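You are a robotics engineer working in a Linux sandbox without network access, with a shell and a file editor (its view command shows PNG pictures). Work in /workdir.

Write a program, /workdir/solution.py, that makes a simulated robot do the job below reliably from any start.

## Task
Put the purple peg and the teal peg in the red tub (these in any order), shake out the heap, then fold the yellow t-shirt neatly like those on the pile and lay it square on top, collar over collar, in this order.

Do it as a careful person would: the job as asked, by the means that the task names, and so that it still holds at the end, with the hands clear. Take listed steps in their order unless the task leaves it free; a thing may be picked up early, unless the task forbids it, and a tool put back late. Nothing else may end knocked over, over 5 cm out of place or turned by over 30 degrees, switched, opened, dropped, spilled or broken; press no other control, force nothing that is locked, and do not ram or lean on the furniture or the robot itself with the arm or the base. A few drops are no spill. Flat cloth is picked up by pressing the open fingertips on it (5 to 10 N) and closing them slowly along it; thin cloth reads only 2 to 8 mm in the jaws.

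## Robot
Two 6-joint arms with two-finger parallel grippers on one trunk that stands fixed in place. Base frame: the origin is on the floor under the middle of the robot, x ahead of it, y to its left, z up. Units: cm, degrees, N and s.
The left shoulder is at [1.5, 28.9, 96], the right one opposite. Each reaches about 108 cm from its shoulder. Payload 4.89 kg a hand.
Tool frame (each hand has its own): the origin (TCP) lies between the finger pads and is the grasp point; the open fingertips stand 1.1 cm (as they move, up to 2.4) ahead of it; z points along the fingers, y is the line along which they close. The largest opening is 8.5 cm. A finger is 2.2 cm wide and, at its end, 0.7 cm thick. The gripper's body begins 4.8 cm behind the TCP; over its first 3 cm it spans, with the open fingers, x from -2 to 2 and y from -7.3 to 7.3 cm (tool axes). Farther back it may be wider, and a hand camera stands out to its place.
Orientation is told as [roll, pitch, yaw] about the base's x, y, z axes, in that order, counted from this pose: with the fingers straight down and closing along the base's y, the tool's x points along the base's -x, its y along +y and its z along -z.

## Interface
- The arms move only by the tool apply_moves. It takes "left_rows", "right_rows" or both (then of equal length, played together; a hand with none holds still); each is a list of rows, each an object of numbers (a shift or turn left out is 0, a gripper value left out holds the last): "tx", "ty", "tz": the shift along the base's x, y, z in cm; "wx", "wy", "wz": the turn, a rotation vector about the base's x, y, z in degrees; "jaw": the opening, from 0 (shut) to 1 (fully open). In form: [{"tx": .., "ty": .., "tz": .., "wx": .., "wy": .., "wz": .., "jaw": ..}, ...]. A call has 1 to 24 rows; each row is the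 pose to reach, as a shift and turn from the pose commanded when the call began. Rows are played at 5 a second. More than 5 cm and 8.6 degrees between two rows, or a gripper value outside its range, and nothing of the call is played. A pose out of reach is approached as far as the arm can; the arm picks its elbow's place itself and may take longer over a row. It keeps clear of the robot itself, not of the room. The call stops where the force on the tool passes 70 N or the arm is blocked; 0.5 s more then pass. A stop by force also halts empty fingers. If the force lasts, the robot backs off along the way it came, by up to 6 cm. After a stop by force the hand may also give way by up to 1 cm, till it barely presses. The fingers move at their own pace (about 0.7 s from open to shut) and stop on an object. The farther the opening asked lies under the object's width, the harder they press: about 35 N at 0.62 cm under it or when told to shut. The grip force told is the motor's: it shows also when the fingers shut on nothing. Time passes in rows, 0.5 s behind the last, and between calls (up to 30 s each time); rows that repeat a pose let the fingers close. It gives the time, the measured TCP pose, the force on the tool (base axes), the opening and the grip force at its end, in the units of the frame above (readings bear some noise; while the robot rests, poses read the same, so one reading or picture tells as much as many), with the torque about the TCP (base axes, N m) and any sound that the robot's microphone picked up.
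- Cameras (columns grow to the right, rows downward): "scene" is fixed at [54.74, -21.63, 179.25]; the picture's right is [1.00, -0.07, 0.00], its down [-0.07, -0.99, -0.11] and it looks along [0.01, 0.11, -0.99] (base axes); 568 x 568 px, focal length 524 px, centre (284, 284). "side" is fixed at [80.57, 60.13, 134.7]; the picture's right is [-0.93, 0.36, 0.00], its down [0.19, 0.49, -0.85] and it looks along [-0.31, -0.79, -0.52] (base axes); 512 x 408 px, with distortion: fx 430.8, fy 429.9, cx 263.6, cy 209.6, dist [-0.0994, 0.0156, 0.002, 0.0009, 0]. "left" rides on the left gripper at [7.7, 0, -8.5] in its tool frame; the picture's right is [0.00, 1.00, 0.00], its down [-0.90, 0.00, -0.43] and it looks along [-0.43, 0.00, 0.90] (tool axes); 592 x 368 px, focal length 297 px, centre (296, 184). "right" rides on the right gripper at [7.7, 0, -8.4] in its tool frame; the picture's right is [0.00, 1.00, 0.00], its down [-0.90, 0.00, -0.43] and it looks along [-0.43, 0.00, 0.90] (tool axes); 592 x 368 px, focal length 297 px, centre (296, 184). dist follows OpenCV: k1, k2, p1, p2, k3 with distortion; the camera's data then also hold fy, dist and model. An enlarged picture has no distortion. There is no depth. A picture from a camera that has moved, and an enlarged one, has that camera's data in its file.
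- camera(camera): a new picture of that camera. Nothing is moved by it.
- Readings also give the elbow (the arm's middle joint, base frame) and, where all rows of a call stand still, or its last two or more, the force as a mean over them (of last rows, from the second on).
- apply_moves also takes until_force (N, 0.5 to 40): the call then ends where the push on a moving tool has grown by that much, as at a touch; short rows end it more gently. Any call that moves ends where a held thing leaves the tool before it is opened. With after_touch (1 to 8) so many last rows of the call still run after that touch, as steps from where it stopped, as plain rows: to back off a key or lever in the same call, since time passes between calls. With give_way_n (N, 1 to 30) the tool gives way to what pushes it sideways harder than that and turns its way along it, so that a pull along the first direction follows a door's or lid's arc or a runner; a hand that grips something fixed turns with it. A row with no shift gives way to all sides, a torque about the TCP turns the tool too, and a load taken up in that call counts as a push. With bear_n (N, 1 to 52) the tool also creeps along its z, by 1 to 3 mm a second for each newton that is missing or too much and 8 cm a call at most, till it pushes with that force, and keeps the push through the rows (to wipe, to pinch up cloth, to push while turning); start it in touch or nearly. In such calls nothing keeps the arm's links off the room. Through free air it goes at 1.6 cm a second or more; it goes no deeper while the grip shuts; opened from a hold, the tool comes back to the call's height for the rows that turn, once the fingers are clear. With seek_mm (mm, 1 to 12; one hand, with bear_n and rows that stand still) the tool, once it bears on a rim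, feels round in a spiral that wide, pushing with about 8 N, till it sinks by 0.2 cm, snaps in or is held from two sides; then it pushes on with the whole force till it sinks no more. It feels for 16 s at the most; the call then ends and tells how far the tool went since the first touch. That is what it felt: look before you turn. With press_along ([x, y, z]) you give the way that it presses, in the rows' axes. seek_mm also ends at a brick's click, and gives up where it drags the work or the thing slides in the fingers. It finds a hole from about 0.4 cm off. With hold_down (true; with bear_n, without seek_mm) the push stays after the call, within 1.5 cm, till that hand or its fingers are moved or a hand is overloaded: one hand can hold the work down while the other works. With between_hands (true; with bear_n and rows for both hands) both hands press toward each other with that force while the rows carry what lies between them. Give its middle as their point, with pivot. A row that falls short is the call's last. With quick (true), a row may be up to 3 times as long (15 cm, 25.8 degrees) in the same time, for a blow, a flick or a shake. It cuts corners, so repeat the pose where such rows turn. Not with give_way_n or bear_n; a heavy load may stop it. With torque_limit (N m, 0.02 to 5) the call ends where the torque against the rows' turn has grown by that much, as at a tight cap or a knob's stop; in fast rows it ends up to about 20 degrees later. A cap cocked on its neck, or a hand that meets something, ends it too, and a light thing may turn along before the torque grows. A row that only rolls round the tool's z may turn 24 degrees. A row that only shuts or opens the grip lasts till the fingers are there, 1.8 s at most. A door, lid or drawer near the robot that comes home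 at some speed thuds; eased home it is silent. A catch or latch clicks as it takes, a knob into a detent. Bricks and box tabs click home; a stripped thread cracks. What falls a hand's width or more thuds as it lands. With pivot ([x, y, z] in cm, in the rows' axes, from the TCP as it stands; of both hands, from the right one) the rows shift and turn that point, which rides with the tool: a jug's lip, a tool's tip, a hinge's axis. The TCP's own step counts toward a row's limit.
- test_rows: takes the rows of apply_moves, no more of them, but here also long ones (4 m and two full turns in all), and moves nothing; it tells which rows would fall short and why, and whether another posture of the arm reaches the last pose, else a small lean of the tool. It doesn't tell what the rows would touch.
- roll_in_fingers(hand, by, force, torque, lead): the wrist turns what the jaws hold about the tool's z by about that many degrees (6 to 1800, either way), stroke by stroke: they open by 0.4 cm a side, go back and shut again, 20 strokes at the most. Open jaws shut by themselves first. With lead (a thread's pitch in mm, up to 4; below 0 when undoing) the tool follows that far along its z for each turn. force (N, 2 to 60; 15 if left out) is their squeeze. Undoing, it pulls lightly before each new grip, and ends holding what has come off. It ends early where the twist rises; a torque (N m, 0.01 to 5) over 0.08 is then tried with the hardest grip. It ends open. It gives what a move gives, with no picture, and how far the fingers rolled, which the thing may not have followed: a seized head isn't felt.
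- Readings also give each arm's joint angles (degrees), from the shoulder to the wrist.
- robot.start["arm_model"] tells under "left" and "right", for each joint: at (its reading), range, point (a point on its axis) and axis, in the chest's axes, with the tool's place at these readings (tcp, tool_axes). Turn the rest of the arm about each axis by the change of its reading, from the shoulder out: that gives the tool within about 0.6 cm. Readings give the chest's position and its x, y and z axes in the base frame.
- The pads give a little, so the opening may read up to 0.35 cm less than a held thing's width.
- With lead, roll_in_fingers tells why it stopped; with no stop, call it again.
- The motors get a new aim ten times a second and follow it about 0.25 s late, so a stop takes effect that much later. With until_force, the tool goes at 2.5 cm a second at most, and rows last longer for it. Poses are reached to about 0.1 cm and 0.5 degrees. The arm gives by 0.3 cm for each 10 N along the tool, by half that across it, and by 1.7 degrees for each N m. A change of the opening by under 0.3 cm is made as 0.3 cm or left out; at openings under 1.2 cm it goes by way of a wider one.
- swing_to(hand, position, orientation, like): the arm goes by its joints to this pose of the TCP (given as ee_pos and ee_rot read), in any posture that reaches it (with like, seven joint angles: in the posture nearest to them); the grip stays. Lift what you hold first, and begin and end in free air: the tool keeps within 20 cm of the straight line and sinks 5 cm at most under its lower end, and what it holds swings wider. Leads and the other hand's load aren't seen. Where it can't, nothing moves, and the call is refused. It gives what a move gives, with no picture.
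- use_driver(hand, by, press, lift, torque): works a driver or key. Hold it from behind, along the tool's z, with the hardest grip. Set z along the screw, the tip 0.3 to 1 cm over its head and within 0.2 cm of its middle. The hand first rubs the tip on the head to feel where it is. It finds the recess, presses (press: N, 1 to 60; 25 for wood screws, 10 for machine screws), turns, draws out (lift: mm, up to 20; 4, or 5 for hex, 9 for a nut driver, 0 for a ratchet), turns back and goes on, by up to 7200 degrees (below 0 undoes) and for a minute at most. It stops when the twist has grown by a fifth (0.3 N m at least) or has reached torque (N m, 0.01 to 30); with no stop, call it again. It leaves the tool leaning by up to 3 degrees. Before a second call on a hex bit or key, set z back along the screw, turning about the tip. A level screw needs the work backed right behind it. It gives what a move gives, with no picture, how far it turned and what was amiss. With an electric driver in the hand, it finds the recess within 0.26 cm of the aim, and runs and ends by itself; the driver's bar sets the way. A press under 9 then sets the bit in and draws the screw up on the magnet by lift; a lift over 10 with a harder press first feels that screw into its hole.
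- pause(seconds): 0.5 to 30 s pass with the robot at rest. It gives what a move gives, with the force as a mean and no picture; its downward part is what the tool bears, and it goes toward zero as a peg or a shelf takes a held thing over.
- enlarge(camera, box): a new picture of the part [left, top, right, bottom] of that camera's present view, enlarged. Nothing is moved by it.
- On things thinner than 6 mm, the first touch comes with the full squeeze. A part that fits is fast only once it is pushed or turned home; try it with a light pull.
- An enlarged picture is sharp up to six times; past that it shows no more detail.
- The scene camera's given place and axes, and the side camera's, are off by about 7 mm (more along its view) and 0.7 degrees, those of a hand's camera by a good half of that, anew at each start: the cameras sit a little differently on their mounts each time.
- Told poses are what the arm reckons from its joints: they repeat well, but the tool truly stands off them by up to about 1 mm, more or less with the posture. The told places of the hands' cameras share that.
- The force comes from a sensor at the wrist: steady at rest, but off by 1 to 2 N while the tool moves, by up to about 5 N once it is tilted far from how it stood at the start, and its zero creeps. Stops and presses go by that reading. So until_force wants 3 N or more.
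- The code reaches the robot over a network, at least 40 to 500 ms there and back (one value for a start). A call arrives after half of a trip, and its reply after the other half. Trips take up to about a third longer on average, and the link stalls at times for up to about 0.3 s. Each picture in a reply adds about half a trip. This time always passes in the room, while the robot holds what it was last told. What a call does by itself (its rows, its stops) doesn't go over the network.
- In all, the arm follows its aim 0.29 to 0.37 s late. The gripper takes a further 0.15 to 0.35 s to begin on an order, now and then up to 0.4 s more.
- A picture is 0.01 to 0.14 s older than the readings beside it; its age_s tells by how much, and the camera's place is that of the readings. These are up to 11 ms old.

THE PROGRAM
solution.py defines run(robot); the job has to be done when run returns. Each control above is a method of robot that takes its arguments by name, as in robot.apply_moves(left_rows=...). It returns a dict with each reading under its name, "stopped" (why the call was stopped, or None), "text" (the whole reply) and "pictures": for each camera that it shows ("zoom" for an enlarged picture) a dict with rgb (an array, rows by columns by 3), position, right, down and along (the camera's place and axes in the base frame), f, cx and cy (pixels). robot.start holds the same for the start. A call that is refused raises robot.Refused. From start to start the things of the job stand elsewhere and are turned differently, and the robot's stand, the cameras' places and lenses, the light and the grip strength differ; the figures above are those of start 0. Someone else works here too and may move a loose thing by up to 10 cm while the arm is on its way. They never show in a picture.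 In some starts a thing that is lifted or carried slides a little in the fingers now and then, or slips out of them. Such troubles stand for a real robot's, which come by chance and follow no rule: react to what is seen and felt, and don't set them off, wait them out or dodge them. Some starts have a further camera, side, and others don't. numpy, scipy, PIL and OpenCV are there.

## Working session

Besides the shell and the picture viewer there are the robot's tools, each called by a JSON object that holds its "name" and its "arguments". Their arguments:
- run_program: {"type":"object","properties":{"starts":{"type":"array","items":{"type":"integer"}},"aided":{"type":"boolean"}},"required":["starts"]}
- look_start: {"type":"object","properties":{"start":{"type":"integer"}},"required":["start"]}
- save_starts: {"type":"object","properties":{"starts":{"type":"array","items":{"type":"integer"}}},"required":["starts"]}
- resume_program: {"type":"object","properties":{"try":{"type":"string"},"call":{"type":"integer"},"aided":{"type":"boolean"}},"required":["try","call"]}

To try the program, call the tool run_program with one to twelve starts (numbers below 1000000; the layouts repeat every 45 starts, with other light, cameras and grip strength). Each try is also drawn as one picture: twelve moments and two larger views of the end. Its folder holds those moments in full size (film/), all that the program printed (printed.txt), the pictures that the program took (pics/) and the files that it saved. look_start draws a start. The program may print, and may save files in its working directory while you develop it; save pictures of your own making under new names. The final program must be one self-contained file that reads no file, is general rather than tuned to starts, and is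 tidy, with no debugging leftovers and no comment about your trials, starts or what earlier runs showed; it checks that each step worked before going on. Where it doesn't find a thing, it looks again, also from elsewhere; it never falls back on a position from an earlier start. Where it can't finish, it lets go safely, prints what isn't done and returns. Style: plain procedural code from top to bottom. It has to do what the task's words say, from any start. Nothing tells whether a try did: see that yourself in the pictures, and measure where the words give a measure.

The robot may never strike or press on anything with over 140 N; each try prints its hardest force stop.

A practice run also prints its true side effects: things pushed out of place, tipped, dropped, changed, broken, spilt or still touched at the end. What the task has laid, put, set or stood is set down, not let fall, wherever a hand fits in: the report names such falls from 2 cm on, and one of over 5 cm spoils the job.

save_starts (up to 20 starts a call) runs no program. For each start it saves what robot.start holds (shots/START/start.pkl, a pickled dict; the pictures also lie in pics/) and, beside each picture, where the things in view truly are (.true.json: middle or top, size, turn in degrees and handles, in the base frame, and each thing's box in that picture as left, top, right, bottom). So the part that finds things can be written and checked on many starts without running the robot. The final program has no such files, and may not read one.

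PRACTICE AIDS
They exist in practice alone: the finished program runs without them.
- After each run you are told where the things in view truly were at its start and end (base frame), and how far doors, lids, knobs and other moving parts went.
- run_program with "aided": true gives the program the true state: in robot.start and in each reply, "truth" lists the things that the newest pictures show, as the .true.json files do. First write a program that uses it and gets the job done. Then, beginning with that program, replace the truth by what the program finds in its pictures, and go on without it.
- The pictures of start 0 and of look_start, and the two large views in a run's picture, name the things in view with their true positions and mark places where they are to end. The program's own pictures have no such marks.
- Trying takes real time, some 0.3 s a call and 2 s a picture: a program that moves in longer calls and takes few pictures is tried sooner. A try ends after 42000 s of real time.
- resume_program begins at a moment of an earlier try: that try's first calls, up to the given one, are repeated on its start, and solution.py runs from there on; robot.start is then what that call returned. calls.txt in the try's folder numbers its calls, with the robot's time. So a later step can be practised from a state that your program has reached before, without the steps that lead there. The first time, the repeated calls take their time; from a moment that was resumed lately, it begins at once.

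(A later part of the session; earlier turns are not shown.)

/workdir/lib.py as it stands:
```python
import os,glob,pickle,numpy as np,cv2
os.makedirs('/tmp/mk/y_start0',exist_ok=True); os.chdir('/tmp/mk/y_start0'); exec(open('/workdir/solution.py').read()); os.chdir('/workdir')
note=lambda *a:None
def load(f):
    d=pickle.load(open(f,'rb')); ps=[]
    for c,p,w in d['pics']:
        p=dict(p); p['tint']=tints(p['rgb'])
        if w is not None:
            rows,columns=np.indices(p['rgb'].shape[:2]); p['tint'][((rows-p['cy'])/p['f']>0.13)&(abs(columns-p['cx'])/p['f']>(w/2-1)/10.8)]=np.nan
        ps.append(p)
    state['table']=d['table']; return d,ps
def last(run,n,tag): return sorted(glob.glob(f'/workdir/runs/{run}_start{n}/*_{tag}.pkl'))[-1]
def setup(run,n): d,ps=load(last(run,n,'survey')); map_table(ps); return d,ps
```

{"name": "run_program", "arguments": {"starts": [380,386,364,363,371,389,368,373,376,377,385,369], "aided": true}}

```text
start 380: the program ran to its end; ended at 284 s after 132 calls; force stops 0; side effects: none; picture: runs/018_start380/film.png
truly, at the start (base frame, cm): purple peg middle [68.1, -24.3, 74.8], turned -52.0 degrees; red tub top [45.8, -0.8, 74.4], turned 148.0 degrees; teal peg middle [82.1, -28.4, 74.8], turned 140.0 degrees; yellow t-shirt middle [78.2, -2.3, 77.2], its own corners (two of the hem, then the upper outer ends) [[83.5, 3.6, 74.1], [79.0, -2.1, 74.1], [67.8, 1.2, 74.1], [87.5, -3.8, 74.1]], the middle of its top edge [70.7, -6.6, 74.5], 21% lying open; red tub middle [45.8, -0.8, 75.5], turned -32.0 degrees; folded blue t-shirt middle [96.0, -42.0, 77.1], turned -42.0 degrees; small washing basket middle [72.7, 33.5, 78.2], turned -135.0 degrees; folded green t-shirt middle [96.4, -40.7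, 75.0], turned -44.0 degrees
truly, at the end (base frame, cm): purple peg middle [47.9, -0.6, 75.2], turned -37.0 degrees; red tub top [45.6, -1.1, 74.4], turned 148.0 degrees; teal peg middle [43.0, -1.5, 75.2], turned 148.0 degrees; yellow t-shirt middle [96.6, -41.2, 79.5], its own corners (two of the hem, then the upper outer ends) [[100.0, -31.3, 78.8], [102.8, -34.0, 78.4], [97.0, -35.0, 79.7], [101.8, -41.4, 80.0]], the middle of its top edge [105.6, -34.2, 77.5], 26% lying open; folded blue t-shirt middle [96.0, -42.1, 77.1], turned -42.0 degrees; folded green t-shirt middle [96.4, -40.7, 75.0], turned -44.0 degrees; small washing basket middle [72.7, 33.5, 78.2], turned -135.0 degrees

start 386: the program ran to its end; ended at 330 s after 148 calls; force stops 0; side effects: none; picture: runs/018_start386/film.png
truly, at the start (base frame, cm): purple peg middle [75.2, -18.1, 74.8], turned -166.0 degrees; red tub top [52.6, 15.3, 74.4], turned 143.0 degrees; teal peg middle [89.4, -25.8, 74.8], turned -20.0 degrees; yellow t-shirt middle [84.4, 6.5, 77.2], its own corners (two of the hem, then the upper outer ends) [[79.2, 0.6, 74.1], [83.6, 6.3, 74.1], [94.8, 3.1, 74.1], [75.1, 8.1, 74.1]], the middle of its top edge [91.9, 10.9, 74.5], 20% lying open; red tub middle [52.6, 15.3, 75.5], turned -37.0 degrees; small washing basket middle [79.7, 39.7, 78.2], turned -148.0 degrees
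truly, at the end (base frame, cm): purple peg middle [54.5, 15.4, 75.2], turned 137.0 degrees; red tub top [52.3, 15.0, 74.4], turned 143.0 degrees; teal peg middle [49.6, 14.7, 75.2], turned -37.0 degrees; yellow t-shirt middle [103.3, -36.4, 79.6], its own corners (two of the hem, then the upper outer ends) [[104.9, -25.1, 79.0], [108.4, -29.6, 79.2], [102.2, -32.1, 81.1], [103.8, -32.6, 78.7]], the middle of its top edge [111.5, -29.8, 78.3], 26% lying open; folded blue t-shirt middle [104.4, -37.4, 77.1], turned -46.0 degrees; folded green t-shirt middle [105.0, -36.6, 75.0], turned -49.0 degrees; red tub middle [52.3, 15.0, 75.5], turned -37.0 degrees

start 364: the program ran to its end; ended at 209 s after 106 calls; force stops 1, the hardest at 95 N; side effects: none; picture: runs/018_start364/film.png
truly, at the start (base frame, cm): purple peg middle [64.0, -32.4, 74.8], turned -104.0 degrees; red tub top [43.8, -0.8, 74.4], turned 138.0 degrees; teal peg middle [77.9, -44.2, 74.8], turned 47.0 degrees; yellow t-shirt middle [74.7, -12.9, 77.2], its own corners (two of the hem, then the upper outer ends) [[79.9, -7.0, 74.1], [75.5, -12.7, 74.1], [64.3, -9.4, 74.1], [84.0, -14.5, 74.1]], the middle of its top edge [67.2, -17.2, 74.5], 21% lying open; small washing basket middle [65.1, 21.1, 78.2], turned -134.0 degrees; red tub middle [43.8, -0.8, 75.5], turned -42.0 degrees
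truly, at the end (base frame, cm): purple peg middle [45.2, -1.2, 75.2], turned 129.0 degrees; red tub top [42.7, -1.2, 74.4], turned 138.0 degrees; teal peg middle [40.1, -1.5, 75.2], turned -42.0 degrees; yellow t-shirt middle [73.5, -8.4, 76.6], its own corners (two of the hem, then the upper outer ends) [[63.8, -7.6, 74.5], [71.5, 0.0, 75.3], [67.4, -2.7, 74.7], [69.8, -12.2, 74.8]], the middle of its top edge [67.2, -5.8, 75.9], 18% lying open; red tub middle [42.7, -1.2, 75.5], turned -42.0 degrees; small washing basket middle [65.1, 21.1, 78.2], turned -134.0 degrees
Not done: shake out the heap, fold the t-shirt, lay it square on the pile (the shirt would not lie flat).

start 363: the program ran to its end; ended at 299 s after 136 calls; force stops 0; side effects: none; picture: runs/018_start363/film.png
truly, at the start (base frame, cm): purple peg middle [72.6, -30.4, 74.8], turned -32.0 degrees; red tub top [52.5, 0.8, 74.4], turned 107.0 degrees; teal peg middle [88.3, -33.4, 74.8], turned 13.0 degrees; yellow t-shirt middle [84.4, -7.6, 77.2], its own corners (two of the hem, then the upper outer ends) [[79.2, -13.5, 74.1], [83.6, -7.8, 74.1], [94.8, -11.1, 74.1], [75.1, -6.1, 74.1]], the middle of its top edge [91.9, -3.3, 74.5], 20% lying open; small washing basket middle [73.9, 23.7, 78.2], turned -135.0 degrees; red tub middle [52.5, 0.8, 75.5], turned -73.0 degrees
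truly, at the end (base frame, cm): purple peg middle [53.9, -0.5, 75.2], turned -78.0 degrees; red tub top [52.1, 0.7, 74.4], turned 108.0 degrees; teal peg middle [49.7, 2.1, 75.2], turned -73.0 degrees; yellow t-shirt middle [106.2, -50.7, 79.7], its own corners (two of the hem, then the upper outer ends) [[109.8, -41.4, 78.5], [110.4, -47.5, 79.0], [111.6, -48.6, 79.6], [105.9, -47.4, 79.6]], the middle of its top edge [115.6, -43.2, 78.3], 26% lying open; folded blue t-shirt middle [108.3, -49.8, 77.1], turned -54.0 degrees; folded green t-shirt middle [109.3, -49.3, 75.0], turned -56.0 degrees

start 371: the program ran to its end; ended at 302 s after 146 calls; force stops 0; side effects: none; picture: runs/018_start371/film.png
truly, at the start (base frame, cm): purple peg middle [77.9, -20.0, 74.8], turned -48.0 degrees; red tub top [51.4, 14.1, 74.4], turned 129.0 degrees; teal peg middle [89.1, -23.2, 74.8], turned 39.0 degrees; yellow t-shirt middle [85.3, 4.8, 77.2], its own corners (two of the hem, then the upper outer ends) [[90.5, 10.7, 74.1], [86.1, 5.0, 74.1], [74.9, 8.2, 74.1], [94.6, 3.2, 74.1]], the middle of its top edge [77.8, 0.4, 74.5], 21% lying open; red tub middle [51.4, 14.1, 75.5], turned -51.0 degrees
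truly, at the end (base frame, cm): purple peg middle [52.9, 12.7, 75.2], turned -51.0 degrees; red tub top [51.1, 13.9, 74.4], turned 129.0 degrees; teal peg middle [48.1, 13.8, 75.2], turned -49.0 degrees; yellow t-shirt middle [109.0, -32.6, 79.6], its own corners (two of the hem, then the upper outer ends) [[110.9, -24.2, 79.4], [113.5, -28.7, 78.8], [110.4, -25.6, 80.1], [115.4, -30.0, 78.9]], the middle of its top edge [119.8, -25.8, 78.1], 28% lying open; folded blue t-shirt middle [110.0, -32.8, 77.1], turned -60.0 degrees; folded green t-shirt middle [110.8, -31.5, 75.0], turned -57.0 degrees

start 389: the program ran to its end; ended at 283 s after 134 calls; force stops 0; side effects: none; picture: runs/018_start389/film.png
truly, at the start (base frame, cm): purple peg middle [74.4, -32.9, 74.8], turned -101.0 degrees; red tub top [56.0, -7.0, 74.4], turned 114.0 degrees; teal peg middle [86.7, -34.9, 74.8], turned -43.0 degrees; yellow t-shirt middle [84.4, -7.6, 77.2], its own corners (two of the hem, then the upper outer ends) [[79.2, -13.5, 74.1], [83.6, -7.8, 74.1], [94.8, -11.1, 74.1], [75.1, -6.1, 74.1]], the middle of its top edge [91.9, -3.3, 74.5], 20% lying open; small washing basket middle [75.5, 20.5, 78.2], turned -118.0 degrees; red tub middle [56.0, -7.0, 75.5], turned -66.0 degrees
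truly, at the end (base frame, cm): purple peg middle [57.5, -8.3, 75.2], turned 106.0 degrees; red tub top [55.4, -7.2, 74.4], turned 116.0 degrees; teal peg middle [52.8, -6.4, 75.2], turned -66.0 degrees; yellow t-shirt middle [109.9, -50.8, 79.6], its own corners (two of the hem, then the upper outer ends) [[109.5, -39.8, 79.0], [114.4, -45.2, 78.9], [114.9, -47.5, 80.4], [114.0, -50.4, 79.3]], the middle of its top edge [114.5, -39.9, 78.3], 26% lying open; folded blue t-shirt middle [110.6, -49.9, 77.1], turned -23.0 degrees; folded green t-shirt middle [110.6, -48.8, 75.0], turned -26.0 degrees

start 368: the program ran to its end; ended at 264 s after 133 calls; force stops 0; side effects: none; picture: runs/018_start368/film.png
truly, at the start (base frame, cm): purple peg middle [68.4, -29.6, 74.8], turned -144.0 degrees; red tub top [42.4, -1.0, 74.4], turned 130.0 degrees; teal peg middle [82.3, -36.5, 74.8], turned -79.0 degrees; yellow t-shirt middle [78.2, -9.4, 77.2], its own corners (two of the hem, then the upper outer ends) [[83.5, -3.4, 74.1], [79.0, -9.2, 74.1], [67.8, -5.9, 74.1], [87.5, -10.9, 74.1]], the middle of its top edge [70.7, -13.7, 74.5], 21% lying open; small washing basket middle [70.2, 24.9, 78.2], turned -137.0 degrees; red tub middle [42.4, -1.0, 75.5], turned -50.0 degrees
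truly, at the end (base frame, cm): purple peg middle [44.8, -1.1, 75.2], turned 124.0 degrees; red tub top [42.4, -1.0, 74.4], turned 130.0 degrees; teal peg middle [39.9, -0.3, 75.2], turned -51.0 degrees; yellow t-shirt middle [98.3, -47.1, 79.6], its own corners (two of the hem, then the upper outer ends) [[102.7, -38.0, 78.3], [104.8, -43.3, 78.6], [97.5, -40.8, 80.3], [105.9, -46.6, 79.9]], the middle of its top edge [108.0, -39.7, 78.1], 26% lying open; folded blue t-shirt middle [98.6, -46.6, 77.1], turned -44.0 degrees; folded green t-shirt middle [99.0, -45.5, 75.0], turned -46.0 degrees; small washing basket middle [70.2, 24.9, 78.2], turned -137.0 degrees

start 373: the program ran to its end; ended at 308 s after 137 calls; force stops 0; side effects: none; picture: runs/018_start373/film.png
truly, at the start (base frame, cm): purple peg middle [65.2, -23.8, 74.8], turned 45.0 degrees; red tub top [50.7, 3.7, 74.4], turned 143.0 degrees; teal peg middle [80.3, -24.3, 74.8], turned -161.0 degrees; yellow t-shirt middle [78.2, -2.3, 77.2], its own corners (two of the hem, then the upper outer ends) [[83.5, 3.6, 74.1], [79.0, -2.1, 74.1], [67.8, 1.2, 74.1], [87.5, -3.8, 74.1]], the middle of its top edge [70.7, -6.6, 74.5], 21% lying open; small washing basket middle [68.9, 33.2, 78.2], turned -134.0 degrees; red tub middle [50.7, 3.7, 75.5], turned -37.0 degrees
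truly, at the end (base frame, cm): purple peg middle [53.1, 4.3, 75.2], turned -41.0 degrees; red tub top [50.7, 3.7, 74.4], turned 143.0 degrees; teal peg middle [48.2, 4.0, 75.2], turned 141.0 degrees; yellow t-shirt middle [99.4, -42.8, 79.7], its own corners (two of the hem, then the upper outer ends) [[105.0, -36.5, 78.7], [105.5, -40.9, 79.0], [102.0, -36.9, 80.2], [104.6, -42.2, 80.5]], the middle of its top edge [109.5, -37.0, 78.0], 27% lying open; folded blue t-shirt middle [99.4, -43.0, 77.1], turned -52.0 degrees; folded green t-shirt middle [100.3, -42.6, 75.0], turned -55.0 degrees; small washing basket middle [68.9, 33.2, 78.2], turned -134.0 degrees

start 376: the program ran to its end; ended at 306 s after 142 calls; force stops 0; side effects: none; picture: runs/018_start376/film.png
truly, at the start (base frame, cm): purple peg middle [71.6, -30.7, 74.8], turned 36.0 degrees; red tub top [50.5, -0.7, 74.4], turned 99.0 degrees; teal peg middle [83.6, -38.2, 74.8], turned 142.0 degrees; yellow t-shirt middle [77.3, -7.6, 77.2], its own corners (two of the hem, then the upper outer ends) [[72.1, -13.5, 74.1], [76.5, -7.8, 74.1], [87.8, -11.1, 74.1], [68.0, -6.1, 74.1]], the middle of its top edge [84.9, -3.3, 74.5], 20% lying open; small washing basket middle [65.8, 21.2, 78.2], turned -130.0 degrees; red tub middle [50.5, -0.7, 75.5], turned -81.0 degrees
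truly, at the end (base frame, cm): purple peg middle [52.7, -1.9, 75.2], turned -83.0 degrees; red tub top [50.6, -0.7, 74.4], turned 99.0 degrees; teal peg middle [48.9, 1.0, 75.2], turned 99.0 degrees; yellow t-shirt middle [99.2, -51.6, 79.6], its own corners (two of the hem, then the upper outer ends) [[100.9, -41.7, 78.7], [105.0, -46.7, 78.9], [104.8, -48.5, 79.7], [97.2, -44.6, 79.1]], the middle of its top edge [108.6, -44.3, 77.7], 27% lying open; folded blue t-shirt middle [99.0, -51.8, 77.1], turned -38.0 degrees; folded green t-shirt middle [99.1, -50.3, 75.0], turned -40.0 degrees; small washing basket middle [65.8, 21.2, 78.2], turned -130.0 degrees

start 377: the program ran to its end; ended at 329 s after 132 calls; force stops 0; side effects: none; picture: runs/018_start377/film.png
truly, at the start (base frame, cm): purple peg middle [65.5, -29.8, 74.8], turned -54.0 degrees; red tub top [39.8, 1.1, 74.4], turned 141.0 degrees; teal peg middle [74.8, -29.1, 74.8], turned -88.0 degrees; yellow t-shirt middle [74.7, -5.8, 77.2], its own corners (two of the hem, then the upper outer ends) [[79.9, 0.1, 74.1], [75.5, -5.6, 74.1], [64.3, -2.4, 74.1], [84.0, -7.4, 74.1]], the middle of its top edge [67.2, -10.2, 74.5], 21% lying open; small washing basket middle [67.7, 27.4, 78.2], turned -123.0 degrees; red tub middle [39.8, 1.1, 75.5], turned -39.0 degrees
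truly, at the end (base frame, cm): purple peg middle [42.2, 1.6, 75.2], turned -42.0 degrees; red tub top [39.7, 1.3, 74.4], turned 141.0 degrees; teal peg middle [37.7, 1.2, 75.2], turned -38.0 degrees; yellow t-shirt middle [98.3, -45.8, 79.9], its own corners (two of the hem, then the upper outer ends) [[100.1, -36.0, 79.1], [102.7, -39.4, 79.0], [97.1, -39.5, 80.4], [104.6, -44.9, 79.5]], the middle of its top edge [105.6, -37.0, 78.1], 25% lying open; folded blue t-shirt middle [97.6, -45.6, 77.1], turned -33.0 degrees; folded green t-shirt middle [97.5, -44.0, 75.0], turned -36.0 degrees; small washing basket middle [67.7, 27.4, 78.2], turned -123.0 degrees

start 385: the program ran to its end; ended at 319 s after 133 calls; force stops 0; side effects: none; picture: runs/018_start385/film.png
truly, at the start (base frame, cm): purple peg middle [78.1, -17.7, 74.8], turned -144.0 degrees; red tub top [52.3, 13.0, 74.4], turned 155.0 degrees; teal peg middle [87.7, -25.1, 74.8], turned -92.0 degrees; yellow t-shirt middle [85.3, 4.8, 77.2], its own corners (two of the hem, then the upper outer ends) [[90.5, 10.7, 74.1], [86.1, 5.0, 74.1], [74.9, 8.2, 74.1], [94.6, 3.2, 74.1]], the middle of its top edge [77.8, 0.4, 74.5], 21% lying open; red tub middle [52.3, 13.0, 75.5], turned -25.0 degrees; small washing basket middle [75.4, 37.7, 78.2], turned -140.0 degrees
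truly, at the end (base frame, cm): purple peg middle [54.6, 14.0, 75.2], turned 151.0 degrees; red tub top [52.3, 13.0, 74.4], turned 155.0 degrees; teal peg middle [49.9, 12.5, 75.2], turned 155.0 degrees; yellow t-shirt middle [107.7, -35.7, 79.6], its own corners (two of the hem, then the upper outer ends) [[114.1, -27.6, 78.7], [115.4, -30.2, 78.9], [107.5, -29.1, 80.6], [114.3, -35.8, 79.1]], the middle of its top edge [113.8, -26.2, 78.5], 25% lying open; folded blue t-shirt middle [108.2, -35.9, 77.1], turned -43.0 degrees; folded green t-shirt middle [108.6, -34.9, 75.0], turned -46.0 degrees; small washing basket middle [75.4, 37.7, 78.2], turned -140.0 degrees

start 369: the program ran to its end; ended at 334 s after 132 calls; force stops 0; side effects: none; picture: runs/018_start369/film.png
truly, at the start (base frame, cm): purple peg middle [63.3, -27.7, 74.8], turned -121.0 degrees; red tub top [45.4, -1.8, 74.4], turned 169.0 degrees; teal peg middle [77.2, -33.4, 74.8], turned 112.0 degrees; yellow t-shirt middle [74.7, -5.8, 77.2], its own corners (two of the hem, then the upper outer ends) [[79.9, 0.1, 74.1], [75.5, -5.6, 74.1], [64.3, -2.4, 74.1], [84.0, -7.4, 74.1]], the middle of its top edge [67.2, -10.2, 74.5], 21% lying open; small washing basket middle [66.4, 27.8, 78.2], turned -137.0 degrees; red tub middle [45.4, -1.8, 75.5], turned -11.0 degrees
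truly, at the end (base frame, cm): purple peg middle [47.5, 0.0, 75.2], turned 165.0 degrees; red tub top [45.4, -1.6, 74.4], turned 169.0 degrees; teal peg middle [43.2, -2.5, 75.2], turned 168.0 degrees; yellow t-shirt middle [100.0, -42.1, 79.5], its own corners (two of the hem, then the upper outer ends) [[106.5, -33.4, 78.6], [110.3, -39.6, 80.1], [99.1, -36.3, 80.7], [104.7, -44.7, 79.1]], the middle of its top edge [110.4, -37.9, 79.5], 25% lying open; folded blue t-shirt middle [99.5, -42.5, 77.1], turned -52.0 degrees; folded green t-shirt middle [100.5, -42.0, 75.0], turned -55.0 degrees; small washing basket middle [66.4, 27.8, 78.2], turned -137.0 degrees
```

```bash
cd /workdir; python3 score.py 018 | cut -c1-170; python3 /tmp/cal3.py 018 | cut -c1-220; grep -c -E "MISHAP|MISSED" runs/018*/log.txt; grep -n -v "^  \." runs/018_start364/log.txt | cut -c1-250 | tail -40
```

```text
018 363  19.3x23.2 f+1.9 c-1.6 l+1.4 r-1.0 fill0.81 own 18.2x22.7 a+4 fill 0.85 out 1.7 neck [9.7 1. ] (0.1, 4.2) seen pile off [-0.9  0.2] 1.0
364 -
018 368  19.2x24.2 f-0.0 c+1.3 l-0.3 r+0.6 fill0.83 own 19.0x23.2 a-4 fill 0.85 out 1.6 neck [11.4 -2.2] (-0.1, 4.0) seen pile off [0.4 0.1] 0.8
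018 369  20.0x22.6 f-1.9 c+1.6 l-0.1 r+1.2 fill0.87 own 19.9x21.8 a-4 fill 0.88 out 1.1 neck [11.4 -3.1] (1.3, 3.9) seen pile off [ 0.6 -0.3] 0.5
018 371  20.7x24.2 f+1.1 c+0.1 l+0.8 r+1.0 fill0.81 own 20.3x23.8 a+5 fill 0.82 out 1.8 neck [11.6 -0.9] (-0.1, 3.9) seen pile off [-0.5 -0.9] 0.8
018 373  20.4x23.2 f-0.3 c+0.6 l+1.1 r+0.4 fill0.84 own 20.2x22.8 a-1 fill 0.85 out 1.3 neck [11.7 -1.5] (-0.2, 4.3) seen pile off [-0.1  0.4] 0.5
018 376  19.3x23.9 f-0.2 c+1.2 l-0.4 r+0.8 fill0.81 own 19.3x22.4 a-8 fill 0.85 out 1.3 neck [11.8 -2.9] (-0.5, 3.9) seen pile off [ 0.5 -0.3] 0.6
018 377  19.5x22.4 f-1.3 c+0.8 l+0.2 r+0.3 fill0.79 own 19.2x22.1 a+1 fill 0.79 out 1.8 neck [11.6 -2. ] (-0.1, 4.4) seen pile off [0.5 0. ] 1.3
018 380  19.8x22.9 f-1.8 c+1.7 l+0.0 r+0.9 fill0.86 own 19.4x22.6 a-3 fill 0.86 out 1.4 neck [12.2 -1.9] (-0.7, 3.9) seen pile off [ 0.3 -0.4] 1.7
018 385  19.4x22.8 f-1.2 c+1.1 l+1.5 r-1.0 fill0.78 own 18.8x21.8 a+9 fill 0.83 out 1.7 neck [10.9  2.5] (0.3, 4.0) seen pile off [ 0.2 -0.1] 1.2
018 386  20.2x22.5 f-0.1 c-0.3 l+2.5 r-1.2 fill0.81 own 18.9x21.8 a+7 fill 0.87 out 1.6 neck [10.4  0.5] (0.1, 4.2) seen pile off [-0.5 -0. ] 1.3
018 389  18.2x23.9 f+1.6 c-0.5 l+0.6 r-1.3 fill0.87 own 18.0x23.7 a-0 fill 0.87 out 1.3 neck [10.7  0.3] (0.1, 3.8) seen pile off [-0.6  0.3] 0.8
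018 363 0 e -20.1 true e -20.6 sw  1.7 miss  6.6 pred -6.4 y   3.3 ang   8.4 mid [-2.08  1.15] size [21.61 17.11] true c [-2.29  0.43] bundle 23.0 16.6 shove [-0.06 -0.08] lean [58.3  8.1] goal [-10.19  -6.2 ]
018 368 0 e  -5.1 true e  -9.3 sw -0.1 miss  1.2 pred -4.1 y  -5.2 ang  -0.3 mid [ 0.3  -0.38] size [22.09 17.51] true c [-0.64 -0.19] bundle 23.4 17.2 shove [-0.07 -0.07] lean [23.   8.7] goal [-9.21 -6.4 ]
018 369 0 e -18.1 true e -24.6 sw  3.2 miss  1.3 pred -3.5 y  -6.9 ang  -0.9 mid [ 1.65 -0.52] size [21.   18.37] true c [0.64 0.01] bundle 21.3 17.7 shove [0. 0.] lean [29.  11.1] goal [-7.98 -6.96]
018 371 0 e -12.7 true e -17.2 sw -1.5 miss 15.9 pred -3.0 y   2.5 ang   8.3 mid [-1.01 -0.26] size [22.09 19.14] true c [-1.14 -0.04] bundle 23.8 17.9 shove [-0.45 -0.79] lean [56.8 10.8] goal [-10.25  -7.14]
018 373 0 e -12.4 true e -18.3 sw  1.8 miss  1.4 pred -3.9 y  -4.7 ang   0.3 mid [0.38 0.56] size [21.6  18.73] true c [0.12 0.16] bundle 22.8 18.8 shove [0. 0.] lean [24.5  4.6] goal [-9.27 -6.34]
018 376 0 e  -6.0 true e  -9.0 sw  0.2 miss  1.1 pred -4.0 y  -5.8 ang  -0.4 mid [ 0.63 -0.6 ] size [22.15 17.5 ] true c [ 0.28 -0.03] bundle 23.9 16.6 shove [0. 0.] lean [27.7  9.3] goal [-9.66 -6.15]
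018 377 0 e  -0.6 true e  -5.6 sw -1.1 miss  1.0 pred -4.2 y  -8.0 ang   5.4 mid [ 0.93 -0.33] size [20.55 17.48] true c [ 0.21 -0.7 ] bundle 22.7 17.0 shove [0. 0.] lean [17.5  9.6] goal [-8.31 -6.11]
018 380 0 e -12.9 true e -15.2 sw  2.0 miss  1.1 pred -3.7 y  -4.8 ang   0.5 mid [ 1.48 -0.47] size [21.12 18.08] true c [1.   0.09] bundle 22.3 17.8 shove [-0.07 -0.07] lean [18.3  8.1] goal [-8.67 -7.26]
018 385 0 e -16.8 true e -17.3 sw  2.2 miss  3.2 pred -4.7 y   1.1 ang   7.5 mid [0.88 1.16] size [20.88 17.99] true c [-0.19  0.5 ] bundle 22.4 17.3 shove [0. 0.] lean [57.4  9.8] goal [-8.65 -6.56]
018 386 0 e -20.8 true e -20.0 sw  4.1 miss  0.8 pred -3.1 y   4.0 ang   9.3 mid [-0.43  1.7 ] size [20.62 18.48] true c [-0.1   1.48] bundle 21.9 17.8 shove [0. 0.] lean [43.2  8.3] goal [-9.01 -6.73]
018 389 0 e -35.2 true e -47.5 sw  5.5 miss  4.6 pred -8.1 y  -0.2 ang   3.5 mid [-1.23  0.95] size [22.13 16.87] true c [-1.1   0.29] bundle 22.8 16.8 shove [0. 0.] lean [53.7  4.6] goal [-10.23  -3.04]
first y mean -2.23 sd 4.23 [-5.8   0.21  2.03  0.94] res 2.77
first ang mean 3.77 sd 3.89 [1.52 0.03 0.51 0.55] res 3.27
first mid x mean 0.14 sd 1.13 [2.39 0.36 1.44 0.21] res 0.69
first mid y mean 0.27 sd 0.81 [-0.5  -0.05  0.03 -0.01] res 0.62
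all y mean -2.23 sd 4.23 [-5.8   0.21  2.03  0.94] res 2.77
all ang mean 3.77 sd 3.89 [1.52 0.03 0.51 0.55] res 3.27
all mid x mean 0.14 sd 1.13 [2.39 0.36 1.44 0.21] res 0.69
all mid y mean 0.27 sd 0.81 [-0.5  -0.05  0.03 -0.01] res 0.62
runs/018_start363/log.txt:0
runs/018_start364/log.txt:3
runs/018_start368/log.txt:0
runs/018_start369/log.txt:0
runs/018_start371/log.txt:1
runs/018_start373/log.txt:0
runs/018_start376/log.txt:1
runs/018_start377/log.txt:0
runs/018_start380/log.txt:0
runs/018_start385/log.txt:0
runs/018_start386/log.txt:1
runs/018_start389/log.txt:1
10:purple {middle:[ 64.8 -31.7] axis:<76.0> length:8.064 width:1.637}
16:tub {middle:[43.9 -1.8] axis:<137.5> length:14.56 width:8.754}
22:teal {middle:[ 78.9 -44. ] axis:<48.0> length:7.656 width:1.505}
28:tub {middle:[44.  -1.8] axis:<137.5> length:14.59 width:8.738}
34:pegs [True True]
37:collar detail 0.0119 0.0047
38:pile {origin:[ 90.6 -62.3] axis:<33.9> width:17 length:20.14 middle:[ 99.6 -56.3] sides:[8.693 8.632] area:331.8 height:4}
41:collar detail 0.0124 0.0046
42:pile {origin:[ 90.8 -62.3] axis:<34.0> width:17.04 length:20.24 middle:[ 99.8 -56.2] sides:[8.73 8.676] area:334.2 height:4}
46:collar detail 0.0125 0.0046
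47:pile felt {origin:[ 90.8 -62.3] axis:<34.0> width:17.01 length:20.25 middle:[ 99.8 -56.2] sides:[8.657 8.673] area:333.5 height:4.057}
50:TRUTH heap {centre:[74.7 -12.9 77.2] top_z:85.1 own_corners:[[79.9 -7 74.1] [75.5 -12.7 74.1] [64.3 -9.4 74.1] [84 -14.5 74.1]] lies_open:0.21 neck:[67.2 -17.2 74.5]}
51:site 0.4131 [ 71. -23.] 90
52:ends {left:[ 67.  -11.1] right:[ 83.7 -13.6]}
63:TRUTH lay1 {centre:[68.9 -21.2 75.7] top_z:79.4 own_corners:[[66.5 -8.2 74.2] [64.6 -14.8 74.6] [52.2 -21.9 75.4] [86.9 -24.5 76]] lies_open:0.32 neck:[71.6 -11.5 74.3]}
64:print 0 0 0 3.625
65:site 0.2071 [ 55. -16.] 0
66:hem [[ 64.  -10.9] [ 86.4 -17.1]] True
74:swing {left:[ 91.   -3.7 119.  -90.   40.  -10.    0. ] right:[ 91.  -28.3 119.  -90.   20.    0.    0. ]} {left:[ 57.7  -4.2  75.3 -90.   30.   -5.    0. ] right:[ 57.7 -27.8  75.3 -90.   20.    0.    0. ]} [0 0]
79:frame {origin:[ 57.  -19.1] axis:<34.4> width:20.14 length:28.61 middle:[ 68.8 -11. ] sides:[14.04 14.87] area:510.9}
80:TRUTH lay2 {centre:[66.5 -11.6 75.4] top_z:79.4 own_corners:[[60.2 -4.8 77.8] [68.8 -5.1 75.7] [75.6 1.5 74.8] [63.9 -30.2 75.2]] lies_open:0.37 neck:[58.1 -10.4 76.1]}
81:widths [16.4 19.2 21.3 22.  20.  17.5 14.1]
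83:TRUTH heap {centre:[66.5 -11.6 75.4] top_z:79.4 own_corners:[[60.2 -4.8 77.8] [68.8 -5.1 75.7] [75.6 1.5 74.8] [63.9 -30.2 75.2]] lies_open:0.37 neck:[58.1 -10.4 76.1]}
84:site 0.4447 [ 71. -22.] 90
85:sleeves {left:[64.  -0.9] right:[ 77.3 -10.8]}
90:MISHAP a hand fell short of its goal
96:MISHAP stopped in row 3 (left hand): the force on the tool passed its limit at 95 N (the readings are from after the stop) (hand on the other arm); the commanded pose is now the measured one
99:TRUTH heap {centre:[69.1 -8.6 76.1] top_z:79.7 own_corners:[[55.4 -4.6 74.5] [67.1 -7.5 77.3] [66.5 0.5 74.8] [72.9 -9.9 74.2]] lies_open:0.22 neck:[58.1 -9.6 76.2]}
100:site 0.2405 [ 71. -22.] 90
101:ends {left:[ 62.4 -12.2] right:[78.1 -3.7]}
107:MISHAP stopped in row 13 (right hand): the held thing left the tool; the commanded pose is now the measured one
113:TROUBLE the shirt would not lie flat Traceback (most recent call last):
114:  File "solution.py", line 1370, in run
115:    shirt, frame = shake_out()
116:                   ~~~~~~~~~^^
117:  File "solution.py", line 1062, in shake_out
118:    raise GiveUp("the shirt would not lie flat")
119:<run_path>.GiveUp: the shirt would not lie flat
120:
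121:TRUTH troubleF {centre:[73.5 -8.3 76.6] top_z:82.4 own_corners:[[63.8 -7.6 74.5] [71.5 0 75.3] [67.4 -2.7 74.7] [69.8 -12.2 74.8]] lies_open:0.18 neck:[67.2 -5.8 75.9]}
```

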